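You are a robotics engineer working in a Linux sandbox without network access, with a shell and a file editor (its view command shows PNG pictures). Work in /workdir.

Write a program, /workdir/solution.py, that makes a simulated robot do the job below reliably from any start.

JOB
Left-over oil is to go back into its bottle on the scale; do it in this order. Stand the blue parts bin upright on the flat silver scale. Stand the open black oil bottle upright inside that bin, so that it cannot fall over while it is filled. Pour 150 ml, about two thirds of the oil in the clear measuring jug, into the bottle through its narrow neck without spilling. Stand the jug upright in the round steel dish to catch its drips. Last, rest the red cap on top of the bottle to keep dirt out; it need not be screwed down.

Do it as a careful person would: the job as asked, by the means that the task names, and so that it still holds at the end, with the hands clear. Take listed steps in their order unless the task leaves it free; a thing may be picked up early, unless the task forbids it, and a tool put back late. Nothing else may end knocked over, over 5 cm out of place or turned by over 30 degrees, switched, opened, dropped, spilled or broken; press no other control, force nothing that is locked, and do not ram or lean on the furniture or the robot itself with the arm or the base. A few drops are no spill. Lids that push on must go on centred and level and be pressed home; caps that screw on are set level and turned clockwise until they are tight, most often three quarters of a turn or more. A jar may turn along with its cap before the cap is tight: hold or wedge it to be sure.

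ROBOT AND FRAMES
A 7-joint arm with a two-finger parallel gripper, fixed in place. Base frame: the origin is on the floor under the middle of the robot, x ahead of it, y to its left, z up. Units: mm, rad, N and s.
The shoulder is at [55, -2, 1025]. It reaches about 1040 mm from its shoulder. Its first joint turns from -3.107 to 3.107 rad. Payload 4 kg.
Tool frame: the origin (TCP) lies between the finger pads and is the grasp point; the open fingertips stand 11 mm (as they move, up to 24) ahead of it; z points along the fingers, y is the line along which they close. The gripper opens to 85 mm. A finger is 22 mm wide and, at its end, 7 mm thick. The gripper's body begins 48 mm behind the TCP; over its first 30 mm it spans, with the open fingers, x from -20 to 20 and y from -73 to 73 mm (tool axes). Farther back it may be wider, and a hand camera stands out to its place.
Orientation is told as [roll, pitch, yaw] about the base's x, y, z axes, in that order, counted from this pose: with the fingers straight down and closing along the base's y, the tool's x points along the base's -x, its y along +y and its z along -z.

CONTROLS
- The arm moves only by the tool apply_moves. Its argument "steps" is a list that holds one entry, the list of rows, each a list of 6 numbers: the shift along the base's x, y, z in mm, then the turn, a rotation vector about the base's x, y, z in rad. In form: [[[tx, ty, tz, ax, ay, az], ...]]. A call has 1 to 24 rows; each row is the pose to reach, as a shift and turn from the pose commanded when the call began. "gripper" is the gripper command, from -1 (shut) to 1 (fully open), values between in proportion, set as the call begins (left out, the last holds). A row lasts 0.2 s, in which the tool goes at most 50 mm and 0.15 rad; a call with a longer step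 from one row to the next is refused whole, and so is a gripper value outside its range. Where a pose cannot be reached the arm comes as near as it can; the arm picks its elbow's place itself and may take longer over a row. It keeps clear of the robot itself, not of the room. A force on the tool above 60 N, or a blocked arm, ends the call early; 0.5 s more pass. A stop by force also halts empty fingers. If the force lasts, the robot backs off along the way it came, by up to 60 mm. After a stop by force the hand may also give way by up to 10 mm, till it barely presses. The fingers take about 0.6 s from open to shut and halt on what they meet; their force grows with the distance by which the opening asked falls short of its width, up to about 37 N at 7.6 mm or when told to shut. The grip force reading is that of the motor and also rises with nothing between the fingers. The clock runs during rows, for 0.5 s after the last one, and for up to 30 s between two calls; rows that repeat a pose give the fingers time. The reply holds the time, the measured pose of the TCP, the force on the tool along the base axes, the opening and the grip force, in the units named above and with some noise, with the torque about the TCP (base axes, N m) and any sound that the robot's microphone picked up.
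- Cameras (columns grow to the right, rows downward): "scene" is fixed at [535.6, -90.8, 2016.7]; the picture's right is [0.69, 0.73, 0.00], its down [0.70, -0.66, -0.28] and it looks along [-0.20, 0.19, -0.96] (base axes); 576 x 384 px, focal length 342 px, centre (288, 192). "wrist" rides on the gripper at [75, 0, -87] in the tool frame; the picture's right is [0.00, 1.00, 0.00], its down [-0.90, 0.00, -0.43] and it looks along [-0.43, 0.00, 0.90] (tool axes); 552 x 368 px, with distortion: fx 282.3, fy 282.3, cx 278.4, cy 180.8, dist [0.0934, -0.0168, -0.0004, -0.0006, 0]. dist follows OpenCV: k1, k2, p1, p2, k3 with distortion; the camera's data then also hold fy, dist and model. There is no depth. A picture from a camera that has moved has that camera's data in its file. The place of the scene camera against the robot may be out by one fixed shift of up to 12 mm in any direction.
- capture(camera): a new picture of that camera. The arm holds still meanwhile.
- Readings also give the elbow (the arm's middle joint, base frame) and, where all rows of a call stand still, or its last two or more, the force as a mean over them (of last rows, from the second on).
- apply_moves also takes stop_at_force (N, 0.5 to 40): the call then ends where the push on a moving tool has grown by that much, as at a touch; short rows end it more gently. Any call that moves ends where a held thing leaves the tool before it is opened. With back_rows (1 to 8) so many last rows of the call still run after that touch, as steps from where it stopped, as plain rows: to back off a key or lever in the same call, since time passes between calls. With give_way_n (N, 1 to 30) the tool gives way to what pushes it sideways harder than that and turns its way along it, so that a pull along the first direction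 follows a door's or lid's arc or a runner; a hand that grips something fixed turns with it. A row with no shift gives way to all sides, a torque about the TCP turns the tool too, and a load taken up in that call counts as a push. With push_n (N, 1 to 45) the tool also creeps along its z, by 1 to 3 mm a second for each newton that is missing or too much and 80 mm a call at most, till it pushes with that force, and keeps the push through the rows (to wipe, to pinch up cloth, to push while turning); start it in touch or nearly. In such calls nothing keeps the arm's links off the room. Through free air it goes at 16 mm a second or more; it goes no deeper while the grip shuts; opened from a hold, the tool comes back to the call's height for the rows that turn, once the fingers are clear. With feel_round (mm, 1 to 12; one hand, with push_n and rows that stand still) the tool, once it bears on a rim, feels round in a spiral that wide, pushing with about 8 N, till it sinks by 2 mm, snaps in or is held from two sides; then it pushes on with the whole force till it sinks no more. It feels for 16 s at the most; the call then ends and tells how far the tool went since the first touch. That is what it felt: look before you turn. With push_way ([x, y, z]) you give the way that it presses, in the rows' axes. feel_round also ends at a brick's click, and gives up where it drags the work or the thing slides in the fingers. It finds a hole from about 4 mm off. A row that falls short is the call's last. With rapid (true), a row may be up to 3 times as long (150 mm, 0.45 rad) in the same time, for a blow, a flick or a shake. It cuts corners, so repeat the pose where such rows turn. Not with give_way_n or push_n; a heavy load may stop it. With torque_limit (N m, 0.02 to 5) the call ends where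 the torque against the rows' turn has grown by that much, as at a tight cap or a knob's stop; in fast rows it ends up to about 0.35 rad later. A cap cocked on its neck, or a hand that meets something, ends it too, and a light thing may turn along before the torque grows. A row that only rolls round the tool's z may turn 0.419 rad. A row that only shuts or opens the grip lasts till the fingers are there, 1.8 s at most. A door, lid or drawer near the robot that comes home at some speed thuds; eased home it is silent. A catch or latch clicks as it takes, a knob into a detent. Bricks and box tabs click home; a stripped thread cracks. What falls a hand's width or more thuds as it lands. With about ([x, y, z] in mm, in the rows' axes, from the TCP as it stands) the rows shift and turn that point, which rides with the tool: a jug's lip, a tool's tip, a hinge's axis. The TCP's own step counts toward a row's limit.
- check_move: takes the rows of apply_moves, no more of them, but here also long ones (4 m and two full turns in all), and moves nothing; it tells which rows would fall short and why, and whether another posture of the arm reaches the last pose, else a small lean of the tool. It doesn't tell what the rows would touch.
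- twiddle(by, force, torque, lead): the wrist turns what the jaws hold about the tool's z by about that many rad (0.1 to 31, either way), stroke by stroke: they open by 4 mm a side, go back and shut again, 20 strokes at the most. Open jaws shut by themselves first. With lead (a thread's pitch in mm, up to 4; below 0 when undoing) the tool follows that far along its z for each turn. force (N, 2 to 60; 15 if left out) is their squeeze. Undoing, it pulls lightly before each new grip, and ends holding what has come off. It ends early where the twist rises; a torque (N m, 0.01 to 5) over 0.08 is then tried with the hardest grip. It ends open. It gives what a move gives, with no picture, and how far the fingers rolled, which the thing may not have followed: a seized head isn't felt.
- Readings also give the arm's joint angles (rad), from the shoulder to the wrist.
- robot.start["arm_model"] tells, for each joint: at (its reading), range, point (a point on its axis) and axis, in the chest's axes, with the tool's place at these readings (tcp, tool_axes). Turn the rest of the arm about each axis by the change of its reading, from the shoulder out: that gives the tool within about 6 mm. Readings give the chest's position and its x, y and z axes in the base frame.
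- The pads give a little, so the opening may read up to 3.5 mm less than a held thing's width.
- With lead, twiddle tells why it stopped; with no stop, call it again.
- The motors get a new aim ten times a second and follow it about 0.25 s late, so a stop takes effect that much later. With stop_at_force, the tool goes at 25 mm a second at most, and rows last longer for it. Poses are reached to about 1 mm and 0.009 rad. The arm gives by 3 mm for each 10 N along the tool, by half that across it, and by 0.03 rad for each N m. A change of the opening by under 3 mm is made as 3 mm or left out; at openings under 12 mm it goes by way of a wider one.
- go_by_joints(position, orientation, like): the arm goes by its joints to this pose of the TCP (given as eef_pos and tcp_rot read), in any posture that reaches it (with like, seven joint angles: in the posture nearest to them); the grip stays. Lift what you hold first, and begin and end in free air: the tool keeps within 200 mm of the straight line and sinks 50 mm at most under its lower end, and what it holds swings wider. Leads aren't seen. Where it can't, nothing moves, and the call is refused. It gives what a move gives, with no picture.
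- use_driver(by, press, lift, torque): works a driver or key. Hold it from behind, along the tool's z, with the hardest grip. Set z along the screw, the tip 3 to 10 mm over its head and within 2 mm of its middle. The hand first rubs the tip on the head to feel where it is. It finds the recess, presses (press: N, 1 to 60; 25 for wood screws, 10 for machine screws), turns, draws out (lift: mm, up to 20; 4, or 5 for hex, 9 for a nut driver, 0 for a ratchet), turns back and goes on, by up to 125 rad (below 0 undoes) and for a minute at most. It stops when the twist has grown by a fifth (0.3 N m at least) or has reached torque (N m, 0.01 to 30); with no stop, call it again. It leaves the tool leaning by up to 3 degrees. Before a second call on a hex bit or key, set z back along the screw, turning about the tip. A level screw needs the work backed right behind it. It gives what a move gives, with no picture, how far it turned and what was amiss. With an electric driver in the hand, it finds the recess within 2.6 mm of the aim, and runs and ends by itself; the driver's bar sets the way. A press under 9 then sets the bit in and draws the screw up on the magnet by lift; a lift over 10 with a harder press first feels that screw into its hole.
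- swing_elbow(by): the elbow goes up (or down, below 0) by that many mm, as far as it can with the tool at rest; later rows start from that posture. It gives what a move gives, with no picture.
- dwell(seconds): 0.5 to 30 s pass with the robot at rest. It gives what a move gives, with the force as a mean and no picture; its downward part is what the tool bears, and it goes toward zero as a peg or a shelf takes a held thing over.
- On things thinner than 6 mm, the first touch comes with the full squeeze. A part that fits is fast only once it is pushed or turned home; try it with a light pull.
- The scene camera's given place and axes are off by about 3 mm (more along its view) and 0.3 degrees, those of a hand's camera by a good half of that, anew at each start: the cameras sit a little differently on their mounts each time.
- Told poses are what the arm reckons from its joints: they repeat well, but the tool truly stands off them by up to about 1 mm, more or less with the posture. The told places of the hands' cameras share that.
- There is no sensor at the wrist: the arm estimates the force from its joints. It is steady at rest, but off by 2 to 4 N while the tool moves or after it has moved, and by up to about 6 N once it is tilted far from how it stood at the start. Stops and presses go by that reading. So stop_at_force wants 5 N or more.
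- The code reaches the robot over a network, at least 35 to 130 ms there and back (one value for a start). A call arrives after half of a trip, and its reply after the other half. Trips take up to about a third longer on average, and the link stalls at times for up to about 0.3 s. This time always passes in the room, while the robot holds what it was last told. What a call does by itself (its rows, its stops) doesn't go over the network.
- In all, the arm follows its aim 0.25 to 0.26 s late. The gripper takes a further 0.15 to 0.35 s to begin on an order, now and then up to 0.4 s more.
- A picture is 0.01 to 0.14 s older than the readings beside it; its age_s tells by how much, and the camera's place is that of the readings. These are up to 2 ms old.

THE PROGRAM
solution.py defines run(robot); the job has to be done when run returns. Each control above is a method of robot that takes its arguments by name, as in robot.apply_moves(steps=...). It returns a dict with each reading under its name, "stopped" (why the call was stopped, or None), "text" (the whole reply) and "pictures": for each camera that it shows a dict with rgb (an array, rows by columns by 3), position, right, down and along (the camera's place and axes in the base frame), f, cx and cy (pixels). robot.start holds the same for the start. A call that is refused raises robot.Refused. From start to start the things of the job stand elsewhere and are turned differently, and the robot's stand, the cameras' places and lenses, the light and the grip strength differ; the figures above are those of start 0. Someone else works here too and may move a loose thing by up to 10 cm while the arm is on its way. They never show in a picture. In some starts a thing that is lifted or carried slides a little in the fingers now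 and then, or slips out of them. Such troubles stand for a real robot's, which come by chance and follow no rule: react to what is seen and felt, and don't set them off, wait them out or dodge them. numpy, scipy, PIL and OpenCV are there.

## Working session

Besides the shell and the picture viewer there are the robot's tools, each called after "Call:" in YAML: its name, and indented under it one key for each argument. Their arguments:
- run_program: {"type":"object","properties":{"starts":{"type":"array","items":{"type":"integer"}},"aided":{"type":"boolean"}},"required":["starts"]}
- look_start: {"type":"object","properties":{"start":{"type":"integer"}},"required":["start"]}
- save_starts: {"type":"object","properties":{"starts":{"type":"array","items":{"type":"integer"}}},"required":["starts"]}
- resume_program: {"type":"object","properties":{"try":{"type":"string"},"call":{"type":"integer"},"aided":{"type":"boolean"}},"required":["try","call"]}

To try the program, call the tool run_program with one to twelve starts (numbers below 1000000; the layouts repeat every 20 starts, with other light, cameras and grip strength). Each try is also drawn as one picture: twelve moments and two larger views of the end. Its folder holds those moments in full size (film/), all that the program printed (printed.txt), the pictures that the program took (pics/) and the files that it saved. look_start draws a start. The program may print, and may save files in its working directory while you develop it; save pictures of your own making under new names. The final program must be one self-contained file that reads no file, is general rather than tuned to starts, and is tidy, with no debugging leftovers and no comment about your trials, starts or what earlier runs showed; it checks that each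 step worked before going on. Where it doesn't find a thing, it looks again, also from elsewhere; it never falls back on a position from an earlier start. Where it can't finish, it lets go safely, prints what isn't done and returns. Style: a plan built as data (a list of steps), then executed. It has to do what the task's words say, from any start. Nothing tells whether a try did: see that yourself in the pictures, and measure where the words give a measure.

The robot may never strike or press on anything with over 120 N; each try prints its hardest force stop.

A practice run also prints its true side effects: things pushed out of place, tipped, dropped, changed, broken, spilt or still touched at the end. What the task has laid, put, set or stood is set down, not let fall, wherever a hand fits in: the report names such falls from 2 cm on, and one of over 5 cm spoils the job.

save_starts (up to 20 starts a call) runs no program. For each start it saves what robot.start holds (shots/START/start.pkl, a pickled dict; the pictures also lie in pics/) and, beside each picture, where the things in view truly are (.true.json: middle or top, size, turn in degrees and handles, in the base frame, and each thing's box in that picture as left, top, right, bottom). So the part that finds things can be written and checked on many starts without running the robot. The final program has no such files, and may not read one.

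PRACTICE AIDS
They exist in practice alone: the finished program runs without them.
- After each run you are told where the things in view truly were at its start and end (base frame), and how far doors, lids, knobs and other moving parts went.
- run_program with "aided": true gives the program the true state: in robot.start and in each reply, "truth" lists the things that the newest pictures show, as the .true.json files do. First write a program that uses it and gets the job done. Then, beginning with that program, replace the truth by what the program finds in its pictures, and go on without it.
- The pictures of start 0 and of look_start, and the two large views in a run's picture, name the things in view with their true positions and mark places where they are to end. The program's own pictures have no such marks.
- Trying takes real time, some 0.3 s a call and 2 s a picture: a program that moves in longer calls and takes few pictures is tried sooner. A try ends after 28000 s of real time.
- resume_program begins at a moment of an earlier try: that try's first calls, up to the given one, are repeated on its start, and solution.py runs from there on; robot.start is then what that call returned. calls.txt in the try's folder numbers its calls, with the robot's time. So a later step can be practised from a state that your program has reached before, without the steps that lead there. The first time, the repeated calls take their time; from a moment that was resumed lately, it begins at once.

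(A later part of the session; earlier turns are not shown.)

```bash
        A=s.cur(); s.t+=.5+.2*len(steps[0]); prev=np.zeros(6); assert len(steps[0])<=24
        if gripper is not None: s.w=(gripper+1)*42.5
        for r in steps[0]:
            r=np.array(r); assert np.linalg.norm((r-prev)[:3])<=50 and np.linalg.norm(Rotation.from_matrix(turn(r[3:],1)@turn(prev[3:],1).T).as_rotvec())<=.15,(r,prev); prev=r
            s.q,c=s.K.track(s.q,pose(A[:3,3]+r[:3],turn(r[3:],1)@A[:3,:3])[None],4); s.worst=max(s.worst,c[0])
            if stop_at_force==6 and r[2]<-29: return s.rep('touch')
        return s.rep()
    def go_by_joints(s,position,orientation,like):
        q=s.q+np.linspace(0,1,30)[:,None]*(np.array(like)-s.q); at,R,pts,_=s.K.forward(q); b=hand_balls(s.w)
        P=np.einsum('pij,bj->pbi',R,b[:,:3])+at[:,None]; s.room=min(s.room,(gap(P,{k:v for k,v in J[0].things.items()})-b[:,3]).min()); s.swing+=np.abs(q[-1]-q[0]).max()
        s.q=np.array([like]); s.t+=7; return s.rep()
    def dwell(s,seconds): s.t+=seconds; return s.rep()
J=[None]; L=[]
Job.holding=lambda s:True
Job.wrist_picture=Job.scene_picture=lambda s:None
def _sv(s): J[0]=s; s.things.update(s.arm.robot.T)
Job.survey=_sv; Job.has_moved=lambda s,n:False; Job.check_target=lambda s,n:None
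best_fit=lambda p,n,near: Fit(1,near)
grams_shown=lambda p,S: 881+(0 if J[0].tilt is None else round(205-np.interp(J[0].tilt,TILTS,OIL_HELD)))
_ch=Job.cheapest
def ch(s,options,what,joints):
    b,p=_ch(s,options,what,joints); L.append((what,round(b.cost,1),round(s.arm.model.rate([b.route],joints)[0][0],1))); return b,p
Job.cheapest=ch
if __name__=='__main__':
  for n in map(int,sys.argv[1:]):
    L.clear(); f=Fake(n); t=time.time(); run(f)
    print(n,'sim',round(f.t),'cpu',round(time.time()-t),'worst',round(f.worst,1),'room',round(f.room),'swing',round(f.swing),' '.join(f"{a[0].replace('the ','').replace('look at ','L.')}:{a[1]}+{a[2]}" for a in L if a[1]+a[2]>4),flush=True)
EOF
export OMP_NUM_THREADS=1; (python3 fake.py 0 1 2 3 5 6 > /tmp/v/e1.txt 2>&1 &  python3 fake.py 11 12 13 14 15 17 19 > /tmp/v/e2.txt 2>&1; wait); cat /tmp/v/e1.txt /tmp/v/e2.txt
```

```text
Could not yet pour 150 ml of oil into the bottle: found no way to look at the display.
Could not yet pour 150 ml of oil into the bottle: found no way to look at the display.
Could not yet pour 150 ml of oil into the bottle: found no way to look at the display.
Could not yet pour 150 ml of oil into the bottle: found no way to look at the display.
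Could not yet pour 150 ml of oil into the bottle: found no way to look at the display.
Poured 0 ml by the scale.
Not done: pour 150 ml of oil into the bottle; stand the jug in the dish; rest the cap on the bottle.
0 sim 310 cpu 12 worst 2.1 room 30 swing 21 take bin:4.1+0.6 carry bin:4.1+0.1
Could not yet pour 150 ml of oil into the bottle: found no way to look at the display.
Could not yet pour 150 ml of oil into the bottle: found no way to look at the display.
Could not yet pour 150 ml of oil into the bottle: found no way to look at the display.
Could not yet pour 150 ml of oil into the bottle: found no way to look at the display.
Could not yet pour 150 ml of oil into the bottle: found no way to look at the display.
Poured 0 ml by the scale.
Not done: pour 150 ml of oil into the bottle; stand the jug in the dish; rest the cap on the bottle.
1 sim 310 cpu 12 worst 1.2 room 65 swing 16 take bin:4.8+0.0 carry bin:4.1+0.0 L.bottle:3.6+0.5
Could not yet pour 150 ml of oil into the bottle: found no way to look at the display.
Could not yet pour 150 ml of oil into the bottle: found no way to look at the display.
Could not yet pour 150 ml of oil into the bottle: found no way to look at the display.
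Could not yet pour 150 ml of oil into the bottle: found no way to look at the display.
Could not yet pour 150 ml of oil into the bottle: found no way to look at the display.
Poured 0 ml by the scale.
Not done: pour 150 ml of oil into the bottle; stand the jug in the dish; rest the cap on the bottle.
2 sim 310 cpu 12 worst 1.3 room 54 swing 21 take bin:4.1+0.4 carry bin:4.1+0.1
Could not yet pour 150 ml of oil into the bottle: found no way to look at the display.
Could not yet pour 150 ml of oil into the bottle: found no way to look at the display.
Could not yet pour 150 ml of oil into the bottle: found no way to look at the display.
Could not yet pour 150 ml of oil into the bottle: found no way to look at the display.
Could not yet pour 150 ml of oil into the bottle: found no way to look at the display.
Poured 0 ml by the scale.
Not done: pour 150 ml of oil into the bottle; stand the jug in the dish; rest the cap on the bottle.
3 sim 310 cpu 12 worst 9.2 room 66 swing 26 raise hand:1.0+9.4 take bin:4.1+1.7 carry bin:4.1+0.1 take bottle:1.6+4.4 carry bottle:0.0+4.3
Could not yet pour 150 ml of oil into the bottle: found no way to look at the display.
Could not yet pour 150 ml of oil into the bottle: found no way to look at the display.
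Could not yet pour 150 ml of oil into the bottle: found no way to look at the display.
Could not yet pour 150 ml of oil into the bottle: found no way to look at the display.
Could not yet pour 150 ml of oil into the bottle: found no way to look at the display.
Poured 0 ml by the scale.
Not done: pour 150 ml of oil into the bottle; stand the jug in the dish; rest the cap on the bottle.
5 sim 310 cpu 12 worst 1.9 room 52 swing 16 take bin:4.1+1.5 carry bin:4.1+0.0
Could not yet pour 150 ml of oil into the bottle: found no way to look at the display.
Could not yet pour 150 ml of oil into the bottle: found no way to look at the display.
Could not yet pour 150 ml of oil into the bottle: found no way to look at the display.
Could not yet pour 150 ml of oil into the bottle: found no way to look at the display.
Could not yet pour 150 ml of oil into the bottle: found no way to look at the display.
Poured 0 ml by the scale.
Not done: pour 150 ml of oil into the bottle; stand the jug in the dish; rest the cap on the bottle.
6 sim 310 cpu 12 worst 7.3 room 57 swing 19 raise hand:1.0+7.4 take bin:4.1+0.8 carry bin:4.1+0.2
Could not yet pour 150 ml of oil into the bottle: found no way to look at the display.
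Could not yet pour 150 ml of oil into the bottle: found no way to look at the display.
Could not yet pour 150 ml of oil into the bottle: found no way to look at the display.
Could not yet pour 150 ml of oil into the bottle: found no way to look at the display.
Could not yet pour 150 ml of oil into the bottle: found no way to look at the display.
Poured 0 ml by the scale.
Not done: pour 150 ml of oil into the bottle; stand the jug in the dish; rest the cap on the bottle.
11 sim 310 cpu 12 worst 2.1 room 25 swing 19 take bin:4.8+0.4 carry bin:4.1+0.0
Could not yet pour 150 ml of oil into the bottle: found no way to look at the display.
Could not yet pour 150 ml of oil into the bottle: found no way to look at the display.
Could not yet pour 150 ml of oil into the bottle: found no way to look at the display.
Could not yet pour 150 ml of oil into the bottle: found no way to look at the display.
Could not yet pour 150 ml of oil into the bottle: found no way to look at the display.
Poured 0 ml by the scale.
Not done: pour 150 ml of oil into the bottle; stand the jug in the dish; rest the cap on the bottle.
12 sim 310 cpu 12 worst 3.7 room 2 swing 23 take bin:4.4+1.0 carry bin:4.4+0.1
Could not yet pour 150 ml of oil into the bottle: found no way to look at the display.
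Could not yet pour 150 ml of oil into the bottle: found no way to look at the display.
Could not yet pour 150 ml of oil into the bottle: found no way to look at the display.
Could not yet pour 150 ml of oil into the bottle: found no way to look at the display.
Could not yet pour 150 ml of oil into the bottle: found no way to look at the display.
Poured 0 ml by the scale.
Not done: pour 150 ml of oil into the bottle; stand the jug in the dish; rest the cap on the bottle.
13 sim 310 cpu 12 worst 1.8 room 53 swing 18 take bin:4.1+1.9 carry bin:4.1+0.5
Could not yet pour 150 ml of oil into the bottle: found no way to look at the display.
Could not yet pour 150 ml of oil into the bottle: found no way to look at the display.
Could not yet pour 150 ml of oil into the bottle: found no way to look at the display.
Could not yet pour 150 ml of oil into the bottle: found no way to look at the display.
Could not yet pour 150 ml of oil into the bottle: found no way to look at the display.
Poured 0 ml by the scale.
Not done: pour 150 ml of oil into the bottle; stand the jug in the dish; rest the cap on the bottle.
14 sim 311 cpu 13 worst 2.2 room 53 swing 19 take bin:3.9+1.4
Could not yet pour 150 ml of oil into the bottle: found no way to look at the display.
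Could not yet pour 150 ml of oil into the bottle: found no way to look at the display.
Could not yet pour 150 ml of oil into the bottle: found no way to look at the display.
Could not yet pour 150 ml of oil into the bottle: found no way to look at the display.
Could not yet pour 150 ml of oil into the bottle: found no way to look at the display.
Poured 0 ml by the scale.
Not done: pour 150 ml of oil into the bottle; stand the jug in the dish; rest the cap on the bottle.
15 sim 310 cpu 12 worst 1.7 room 40 swing 18 take bin:4.1+0.5 carry bin:4.1+0.0
Could not yet pour 150 ml of oil into the bottle: found no way to look at the display.
Could not yet pour 150 ml of oil into the bottle: found no way to look at the display.
Could not yet pour 150 ml of oil into the bottle: found no way to look at the display.
Could not yet pour 150 ml of oil into the bottle: found no way to look at the display.
Could not yet pour 150 ml of oil into the bottle: found no way to look at the display.
Poured 0 ml by the scale.
Not done: pour 150 ml of oil into the bottle; stand the jug in the dish; rest the cap on the bottle.
17 sim 310 cpu 12 worst 1.4 room 44 swing 19 take bin:4.9+0.0 carry bin:4.2+0.0
Could not yet pour 150 ml of oil into the bottle: found no way to look at the display.
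Could not yet pour 150 ml of oil into the bottle: found no way to look at the display.
Could not yet pour 150 ml of oil into the bottle: found no way to look at the display.
Could not yet pour 150 ml of oil into the bottle: found no way to look at the display.
Could not yet pour 150 ml of oil into the bottle: found no way to look at the display.
Poured 0 ml by the scale.
Not done: pour 150 ml of oil into the bottle; stand the jug in the dish; rest the cap on the bottle.
19 sim 310 cpu 12 worst 1.4 room 28 swing 15 take bin:4.4+1.4 carry bin:4.4+0.0
```

```bash
cd /workdir/src && ls -la && cat build.sh && cat a_core.py
```

```text
total 132
drwxr-xr-x 3 agent agent  4096 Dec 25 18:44 .
drwxr-xr-x 8 agent agent  4096 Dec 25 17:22 ..
-rw-r--r-- 1 agent agent 10899 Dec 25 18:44 a_core.py
-rw-r--r-- 1 agent agent  7729 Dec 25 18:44 b_things.py
-rwxr-xr-x 1 agent agent   290 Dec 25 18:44 build.sh
-rw-r--r-- 1 agent agent  2462 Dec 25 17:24 c_aided.py
-rw-r--r-- 1 agent agent  3656 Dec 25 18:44 c_ocr.py
-rw-r--r-- 1 agent agent  9580 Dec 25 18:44 c_vision.py
-rw-r--r-- 1 agent agent  7476 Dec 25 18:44 c_vision2.py
-rw-r--r-- 1 agent agent 22262 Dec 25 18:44 d_job.py
-rw-r--r-- 1 agent agent   758 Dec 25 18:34 ev_ocr.py
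-rw-r--r-- 1 agent agent  1293 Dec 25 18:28 ev_scene.py
-rw-r--r-- 1 agent agent  1240 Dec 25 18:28 ev_wrist.py
-rw-r--r-- 1 agent agent  2968 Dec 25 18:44 fake.py
-rw-r--r-- 1 agent agent  1315 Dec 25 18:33 ocrdata.py
drwxr-xr-x 2 agent agent  4096 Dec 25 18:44 old
-rw-r--r-- 1 agent agent   206 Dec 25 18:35 setsigns.py
-rw-r--r-- 1 agent agent  3378 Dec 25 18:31 tune.py
-rw-r--r-- 1 agent agent  1385 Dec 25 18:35 tune_ocr.py
-rw-r--r-- 1 agent agent  1480 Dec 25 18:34 vh.py
-rw-r--r-- 1 agent agent   633 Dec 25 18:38 x1.py
-rw-r--r-- 1 agent agent  3986 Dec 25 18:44 z_dev.py
#!/bin/sh
# build.sh [dev]
cd /workdir/src; cat a_core.py b_things.py c_vision.py c_vision2.py c_ocr.py d_job.py > /workdir/solution.py
[ "$1" = dev ] && cat z_dev.py >> /workdir/solution.py
python3 -c "import ast;ast.parse(open('/workdir/solution.py').read())"; wc -l /workdir/solution.py
"""Puts left-over oil back into its bottle on the scale. Units: mm, rad, g, s; base frame unless told otherwise."""
import itertools
import math
from dataclasses import dataclass
from typing import Callable, NamedTuple

import cv2
import numpy as np
from scipy import ndimage
from scipy.spatial.transform import Rotation

X, Y, Z = np.eye(3)
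TOOL_DOWN = np.diag([-1.0, 1.0, -1.0])
CAMERA_AT = np.array([75.0, 0.0, -87.0])
CAMERA_AXES = np.array([[0.0, 1.0, 0.0], [-0.902, 0.0, -0.432], [-0.432, 0.0, 0.902]])   # right, down, along
MAST = np.array([-60.0, 170.0])
BENCH = 860.0
FREE_AIR = BENCH + 335


class Trouble(Exception):
    """Something did not go as planned."""


# ---------------------------------------------------------------- poses

def unit(v):
    return np.asarray(v, float) / np.linalg.norm(v, axis=-1, keepdims=True)


def turn(axis, angle):
    return Rotation.from_rotvec(np.asarray(axis, float) * angle).as_matrix()


def pose(at=(0, 0, 0), axes=np.eye(3)):
    T = np.eye(4)
    T[:3, :3], T[:3, 3] = axes, at
    return T


def standing(x, y, z, yaw=0.0):
    return pose((x, y, z), turn(Z, yaw))


def shifted(T, by):
    return pose(T[:3, 3] + by, T[:3, :3])


def at_height(T, z):
    return shifted(T, Z * (z - T[2, 3]))


def turned_about(point, axes):
    return pose(point - axes @ point, axes)


def placed(T, points):
    return np.asarray(points, float) @ T[:3, :3].T + T[:3, 3]


def inverse(T):
    return pose(-T[:3, :3].T @ T[:3, 3], T[:3, :3].T)


def yaw_of(T):
    return math.atan2(T[1, 0], T[0, 0])


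def all_round(count):
    return np.arange(count) * 2 * math.pi / count


def difference(A, B):
    """Shift and rotation vector that lead from pose A to pose B."""
    return B[:3, 3] - A[:3, 3], Rotation.from_matrix(B[:3, :3] @ A[:3, :3].T).as_rotvec()


def apart(A, B):
    """Distance and angle between two poses."""
    return np.linalg.norm(difference(A, B), axis=1)


def between(A, B, shares):
    """Poses at the given shares of the straight way from A to B."""
    shift, spin = difference(A, B)
    poses = np.tile(A, (len(shares), 1, 1))
    poses[:, :3, 3] += np.outer(shares, shift)
    poses[:, :3, :3] = Rotation.from_rotvec(np.outer(shares, spin)).as_matrix() @ A[:3, :3]
    return poses


def resample(route, step, step_angle):
    """Poses along a route, no more than the given steps apart."""
    poses = [route[0]]
    for A, B in zip(route, route[1:]):
        count = max(1, math.ceil(max(apart(A, B) / (step, step_angle))))
        poses.extend(between(A, B, np.arange(1, count + 1) / count))
    return np.array(poses)


def tool_axes(heading, lean=0.0):
    """Fingers down, the camera on the side `heading`, the fingers leaning towards that side by `lean`."""
    return turn(Z, heading + math.pi) @ turn(Y, lean) @ TOOL_DOWN


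# ---------------------------------------------------------------- the arm

class Kinematics:
    """The arm's geometry, used to choose grips and postures that keep a whole move in reach."""

    def __init__(self, start):
        model = start["arm_model"]
        origin, axes = np.array(start["chest position"]), np.array(start["chest axes"]).T
        self.zero = np.array(model["at"])
        self.low, self.high = np.array(model["range"]).T
        self.points = np.array(model["point"]) @ axes.T + origin
        self.axes = unit(np.array(model["axis"]) @ axes.T)
        self.tool = pose(axes @ model["tcp"] + origin,
                         Rotation.from_matrix(axes @ np.array(model["tool_axes"]).T).as_matrix())
        self.skew = [np.cross(np.eye(3), a) for a in self.axes]
        self.shoulder = np.append(self.points[0, :2], self.points[1, 2])
        self.hand = np.linalg.norm(self.tool[:3, 3] - self.points[5])

    def forward(self, q):
        """Tool place, tool axes, joint places and joint axes for many postures at once."""
        R, t = np.tile(np.eye(3), (len(q), 1, 1)), np.zeros((len(q), 3))
        points, axes = [], []
        for j, K in enumerate(self.skew):
            points.append(R @ self.points[j] + t)
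            axes.append(R @ self.axes[j])
            angle = (q[:, j] - self.zero[j])[:, None, None]
            R = R @ (np.eye(3) + np.sin(angle) * K + (1 - np.cos(angle)) * (K @ K))
            t = points[-1] - R @ self.points[j]
        return R @ self.tool[:3, 3] + t, R @ self.tool[:3, :3], np.stack(points, 1), np.stack(axes, 1)

    def track(self, q, goals, rounds):
        """Least joint motion towards the goals, as the arm itself moves; gives postures and their cost."""
        for left in range(rounds, -1, -1):
            at, R, points, axes = self.forward(q)
            error = np.hstack([(goals[:, :3, 3] - at) / 300,
                               Rotation.from_matrix(goals[:, :3, :3] @ R.transpose(0, 2, 1)).as_rotvec()])
            if left:
                J = np.concatenate([np.cross(axes, at[:, None] - points) / 300, axes], 2)
                step = (J @ np.linalg.solve(J.transpose(0, 2, 1) @ J + 1e-3 * np.eye(6), error[..., None]))[..., 0]
                step /= np.maximum(1, np.abs(step).max(1, keepdims=True) / 0.4)
                q = np.clip(q + step, self.low, self.high)
        return q, self.strain(q, points, at) + 1000 * np.maximum(0, np.linalg.norm(error, axis=1) - 0.004)

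    def strain(self, q, points, at):
        """Cost of coming near joint limits, the robot's mast, its own upper arm, or the things on the bench."""
        margin = np.minimum(q - self.low, self.high - q)
        cost = 6 * (np.maximum(0, np.array([.4, .4, .4, .35, .4, .3, .4]) - margin) ** 2).sum(1) / 0.16
        shoulder, elbow, wrist = points[:, 1], points[:, 3], points[:, 5]
        links = np.stack([shoulder, (shoulder + elbow) / 2, elbow, (elbow + wrist) / 2, wrist, (wrist + at) / 2, at], 1)
        cost += 6 * (np.maximum(0, 290 - np.linalg.norm(links[:, :3] - at[:, None], axis=2).min(1)) / 50) ** 2
        mast = np.linalg.norm(links[:, 1:, :2] - MAST, axis=2) - np.clip((links[:, 1:, 2] - 1330) * 0.8, 0, 90)
        cost += 6 * (np.maximum(0, 170 - mast.min(1)) / 70) ** 2
        cost += 3 * (np.maximum(0, BENCH + 400 - elbow[:, 2]) / 100) ** 2
        return cost + 0.05 * q[:, 2] ** 2

    def wrist(self, T):
        """The wrist's centre as seen from the shoulder."""
        return T[:3, 3] - self.hand * T[:3, 2] - self.shoulder

    def seeds(self, T):
        side = math.atan2(*self.wrist(T)[1::-1])
        return [[side + 0.7 * swing, 0.45, swing, 1.4, 0.0, 1.2, roll]
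                for swing in (-0.7, 0.0, 0.7) for roll in (-1.6, 1.6)]

    def perch(self, T):
        """A pose like T in free air over the things, drawn in to be well within reach."""
        T = at_height(T, max(T[2, 3], FREE_AIR))
        wrist = self.wrist(T)
        out, most = np.linalg.norm(wrist[:2]), math.sqrt(max(690 ** 2 - wrist[2] ** 2, 150 ** 2))
        return shifted(T, -wrist * (1, 1, 0) * max(0, 1 - most / out))

    def rate(self, routes, start=None):
        """Cost of each route and the posture to begin it in (any posture, unless `start` is given)."""
        paths = [resample(route, 50, 0.15) for route in routes]
        owners = [(i, seed) for i, path in enumerate(paths)
                  for seed in (self.seeds(path[0]) if start is None else [start])]
        which, q = np.array([i for i, _ in owners]), np.array([seed for _, seed in owners], float)
        first, worst = self.track(q, np.array([path[0] for path in paths])[which], 25)
        worst *= start is None
        q, total, longest = first, np.zeros(len(q)), max(map(len, paths))
        for k in range(1, longest):
            moved, cost = self.track(q, np.array([path[min(k, len(path) - 1)] for path in paths])[which], 3)
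            cost += 10 * np.maximum(0, np.abs(moved - q).max(1) - 0.35)
            q, worst, total = moved, np.maximum(worst, cost), total + cost
        cost = worst + 0.2 * total / longest
        best = [min(np.flatnonzero(which == i), key=cost.__getitem__) for i in range(len(routes))]
        return cost[best], first[best]


class Arm:
    """The robot's controls in terms of tool poses."""

    def __init__(self, robot):
        self.robot = robot
        self.model = Kinematics(robot.start)
        self.note(robot.start)

    def note(self, reply):
        self.pose = pose(reply["eef_pos"], Rotation.from_euler("xyz", reply["tcp_rot"]).as_matrix() @ TOOL_DOWN)
        self.joints, self.width = np.array(reply["joint angles"]), reply["width"]
        return reply

    def play(self, poses, **options):
        """Runs through poses, one a row; gives the reason if the arm stopped early."""
        for part in np.array_split(np.array(poses), math.ceil(len(poses) / 24)):
            rows = [np.concatenate(difference(self.pose, T)).tolist() for T in part]
            reply = self.note(self.robot.apply_moves(steps=[rows], **options))
            if reply["stopped"]:
                return reply["stopped"]
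            if max(apart(self.pose, part[-1]) / (8, 0.06)) > 1:
                raise Trouble("the arm fell short of a pose")
        return None

    def follow(self, poses, **options):
        stopped = self.play(poses, **options)
        if stopped:
            raise Trouble(f"the arm stopped: {stopped}")

    def move(self, *route, speed=160.0, rate=0.5, **options):
        """Moves along a route (mm/s, rad/s), easing in and out of each leg."""
        for goal in resample([self.pose, *route], 4.5 * speed, 4.5 * rate)[1:]:
            if max(apart(self.pose, goal) / (0.5, 0.004)) > 1:
                count = min(24, math.ceil(max(apart(self.pose, goal) / (speed, rate)) / 0.2 + 1))
                share = np.arange(1, count + 1) / count
                self.follow(between(self.pose, goal, share - 0.05 * np.sin(2 * math.pi * share)), **options)

    def jump(self, T, posture):
        """Goes by the joints to a pose in free air, in the given posture."""
        angles = Rotation.from_matrix(T[:3, :3] @ TOOL_DOWN).as_euler("xyz")
        reply = self.note(self.robot.go_by_joints(position=T[:3, 3].tolist(), orientation=angles.tolist(),
                                                  like=posture.tolist()))
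        if reply["stopped"]:
            raise Trouble(f"the arm stopped: {reply['stopped']}")

    def grip(self, width):
        self.note(self.robot.apply_moves(steps=[[[0.0] * 6] * 5], gripper=float(np.clip(width / 42.5 - 1, -1, 1))))

    def touch_down(self, depth, speed=12.0):
        """Sinks by at most `depth` and tells whether something was met."""
        count = min(24, math.ceil(depth / (0.2 * speed)))
        way = between(self.pose, shifted(self.pose, -Z * depth), np.arange(1, count + 1) / count)
        return bool(self.play(way, stop_at_force=6.0))

    def wait(self, seconds):
        self.note(self.robot.dwell(seconds=seconds))

    def capture(self, camera):
        return self.robot.capture(camera=camera)["pictures"][camera]
```

```bash
cd /workdir/src && cat b_things.py
```

```text
# ---------------------------------------------------------------- the things

# A thing's frame lies in the middle of its foot. The scale's display faces -y, and so does the bin's low front;
# the bottle's long side runs along x; the jug's handle points along +x.
DISPLAY = np.array([1.0, -86.0, 18.0])
MOUTH = np.array([0.0, 0.0, 223.0])
LIP = np.array([-72.0, 0.0, 145.0])
BAR = np.array([94.2, 0.0, 80.0])

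# Upright blocks with rounded corners: middle along x, foot, top, half length, half width, corner radius.
SOLIDS = {
    "bin": [(0, 0, 125, 75, 118, 5)],
    "scale": [(0, 0, 21, 85, 110, 12)],
    "bottle": [(0, 0, 185, 59, 29, 18), (0, 185, 223, 20, 20, 20)],
    "jug": [(0, 0, 145, 60, 60, 60), (14, 30, 145, 87, 12, 5)],
    "dish": [(0, 0, 42, 75, 75, 75)],
    "cap": [(0, 0, 22, 20, 20, 20)],
    "robot": [(0, -300, 130, 70, 70, 70)],
}


def rounded(half_x, half_y, radius, z, count, x=0.0):
    """Evenly spaced points, anticlockwise, on a level rectangle with rounded corners."""
    angle = (np.arange(65) + 0.5) * math.pi / 32
    c, s = np.cos(angle), np.sin(angle)
    line = np.stack([x + np.sign(c) * (half_x - radius) + radius * c,
                     np.sign(s) * (half_y - radius) + radius * s, np.full(65, float(z))], 1)
    return spaced(line, count)


def steps_along(line):
    return np.linalg.norm(np.diff(line, axis=0), axis=1)


def spaced(line, count, steps=None):
    """Evenly spaced points along a polyline, whose steps may be measured in another way."""
    run = np.append(0, np.cumsum(steps_along(line) if steps is None else steps))
    return np.stack([np.interp((np.arange(count) + 0.5) * run[-1] / count, run, c) for c in line.T], 1)


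def skin(name):
    """Points on a thing's sides, as balls of no radius."""
    points = np.vstack([rounded(half_x, half_y, radius, z, max(8, (half_x + half_y) // 6), x)
                        for x, foot, top, half_x, half_y, radius in SOLIDS[name] for z in np.linspace(foot, top, 4)])
    return np.pad(points, ((0, 0), (0, 1)))


def hand_balls(opening):
    """Balls (x, y, z, radius) in the tool frame that enclose the hand and its camera."""
    fingers = [(0, side * y, z, radius) for side in (-1, 1)
               for y, z, radius in ((opening / 2 + 4, 8, 13), (opening / 2 + 14, -26, 20), (42, -65, 30))]
    return np.array(fingers + [(0, 0, -z, 46) for z in range(100, 320, 50)] + [(75, 0, -108, 36)], float)


def moved_balls(T, balls):
    return np.hstack([placed(T, balls[:, :3]), balls[:, 3:]])


def gap(points, things):
    """Distance of each point from the nearest of the things, which are given as name: pose."""
    least = np.full(points.shape[:-1], 1e3)
    for name, T in things.items():
        local = placed(inverse(T), points)
        for x, foot, top, half_x, half_y, radius in SOLIDS[name]:
            out = np.abs(local[..., :2] - (x, 0)) - (half_x - radius, half_y - radius)
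            level = np.linalg.norm(np.maximum(out, 0), axis=-1) - radius
            upright = np.maximum(foot - local[..., 2], local[..., 2] - top)
            least = np.minimum(least, np.hypot(np.maximum(level, 0), np.maximum(upright, 0)))
    return least


def crowding(route, balls, things):
    """Cost of how near balls that ride with the tool come to the things along a route."""
    poses = resample(route, 25, 0.12)
    points = np.einsum("pij,bj->pbi", poses[:, :3, :3], balls[:, :3]) + poses[:, None, :3, 3]
    room = (gap(points, things) - balls[:, 3]).min()
    return 12 * (max(0, 30 - room) / 30) ** 2 + 100 * (room < 3)


@dataclass(frozen=True)
class Handling:
    """How a thing is taken and where it is to go."""
    grips: list           # (tool pose in the thing's frame, cost)
    standoffs: tuple      # distances from the grip at which the hand pauses to look
    opening: float        # of the fingers on their way in and out
    squeeze: float        # opening asked while it is held
    thickness: tuple      # least and most opening that a good hold reads
    target: str           # the thing it is to stand on or in
    rests: list           # (its pose in the target's frame, cost)
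    leeway: float         # how far it may stand from that place
    sag: float = 0.0      # how far it tips forward in the fingers once it is lifted
    snug: bool = False    # whether it goes home only where it is centred exactly

    def loaded(self, grip):
        """The tool's pose in the thing's frame once the fingers bear its weight."""
        return turned_about(grip[:3, 3], turn(Y, self.sag)) @ grip


def grip_on(point, heading, lean):
    """The tool pose that has a point between the pads, near their ends."""
    axes = tool_axes(heading, lean)
    return pose(point - 9 * axes[:, 2], axes)


HANDLING = {
    "bin": Handling(
        grips=[(pose((73 * wall, 10, 110), tool_axes(way * math.pi / 2, lean)), 2 * abs(lean))
               for wall in (1, -1) for way in (1, -1) for lean in (0, 0.35, -0.35)],
        standoffs=(120,), opening=40, squeeze=0, thickness=(1.2, 7), target="scale",
        rests=[(standing(x, 30, 18, way * math.pi / 2), abs(x) / 4) for way in (1, -1) for x in (0, -10, 10)],
        leeway=22),
    "bottle": Handling(
        grips=[(grip_on(Z * (212 + 5 * math.sin(lean)), heading, lean), 3 * lean + abs(math.sin(heading)))
               for heading in all_round(8) for lean in (0, 0.3, 0.6, 0.9)],
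        standoffs=(90,), opening=80, squeeze=0, thickness=(29, 43), target="bin",
        rests=[(standing(0, 0, 4, way * math.pi / 2), 0) for way in (1, -1)],
        leeway=40),
    "jug": Handling(
        grips=[(grip_on(BAR, side * math.pi / 2, lean), 8 * (lean - 1.05)) for side in (1, -1) for lean in (1.05, 1.22)],
        standoffs=(190, 75), opening=26, squeeze=0, thickness=(6.5, 14), target="dish",
        rests=[(standing(0, 0, 14, yaw), 0) for yaw in all_round(18)],
        leeway=16, sag=0.04),
    "cap": Handling(
        grips=[(pose((0, 0, 26), tool_axes(heading, lean)), 4 * lean) for heading in all_round(8) for lean in (0, 0.3)],
        standoffs=(190, 70), opening=72, squeeze=34, thickness=(35, 44), target="bottle",
        rests=[(standing(0, 0, 207.6, yaw), 0) for yaw in all_round(8)],
        leeway=7, snug=True),
}
BENEATH = {"bin": ("scale",), "bottle": ("bin", "scale"), "jug": ("dish",), "cap": ("bottle", "bin", "scale")}
LIFT = 40

# Where a snug thing is tried, nearest first: a honeycomb of shifts 1.4 mm apart.
HONEYCOMB = sorted((1.4 * np.array([a + b / 2, b * 0.866, 0]) for a in range(-3, 4) for b in range(-3, 4)),
                   key=np.linalg.norm)[:31]


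# ---------------------------------------------------------------- pouring

OIL_DENSITY = 0.91
OIL_TO_POUR = 150 * OIL_DENSITY
DRY_TILT, FIRST_TILT = math.radians(55), math.radians(69)

# Oil (g) that the jug still holds when it is tilted by so many degrees.
TILTS, OIL_HELD = np.radians([56, 60, 64, 68, 72, 76, 80, 84, 88]), np.array([380, 295, 222, 162, 110, 69, 36, 15, 4])


def pouring_pose(mouth, yaw, tilt):
    """The jug tilted with its lip just over the mouth; nearer upright it is drawn up and back to stay clear."""
    away = max(0.0, 1 - tilt / DRY_TILT)
    axes = turn(Z, yaw) @ turn(Y, -tilt)
    lip = mouth + turn(Z, yaw) @ (6 + 40 * away, 0, 14 + 156 * away ** 1.3)
    return pose(lip - axes @ LIP, axes)


def jug_over(mouth, yaw, height):
    """The jug upright, with its foot at some height over the mouth."""
    return standing(*(mouth + Z * height), yaw) @ pose(-25 * X)


def next_tilt(last, lack):
    """The tilt that pours nearly as much more (g) as is lacking."""
    if last is None:
        return FIRST_TILT
    keep = np.interp(last, TILTS, OIL_HELD) - 0.95 * lack
    return np.interp(keep, OIL_HELD[::-1], TILTS[::-1])
```

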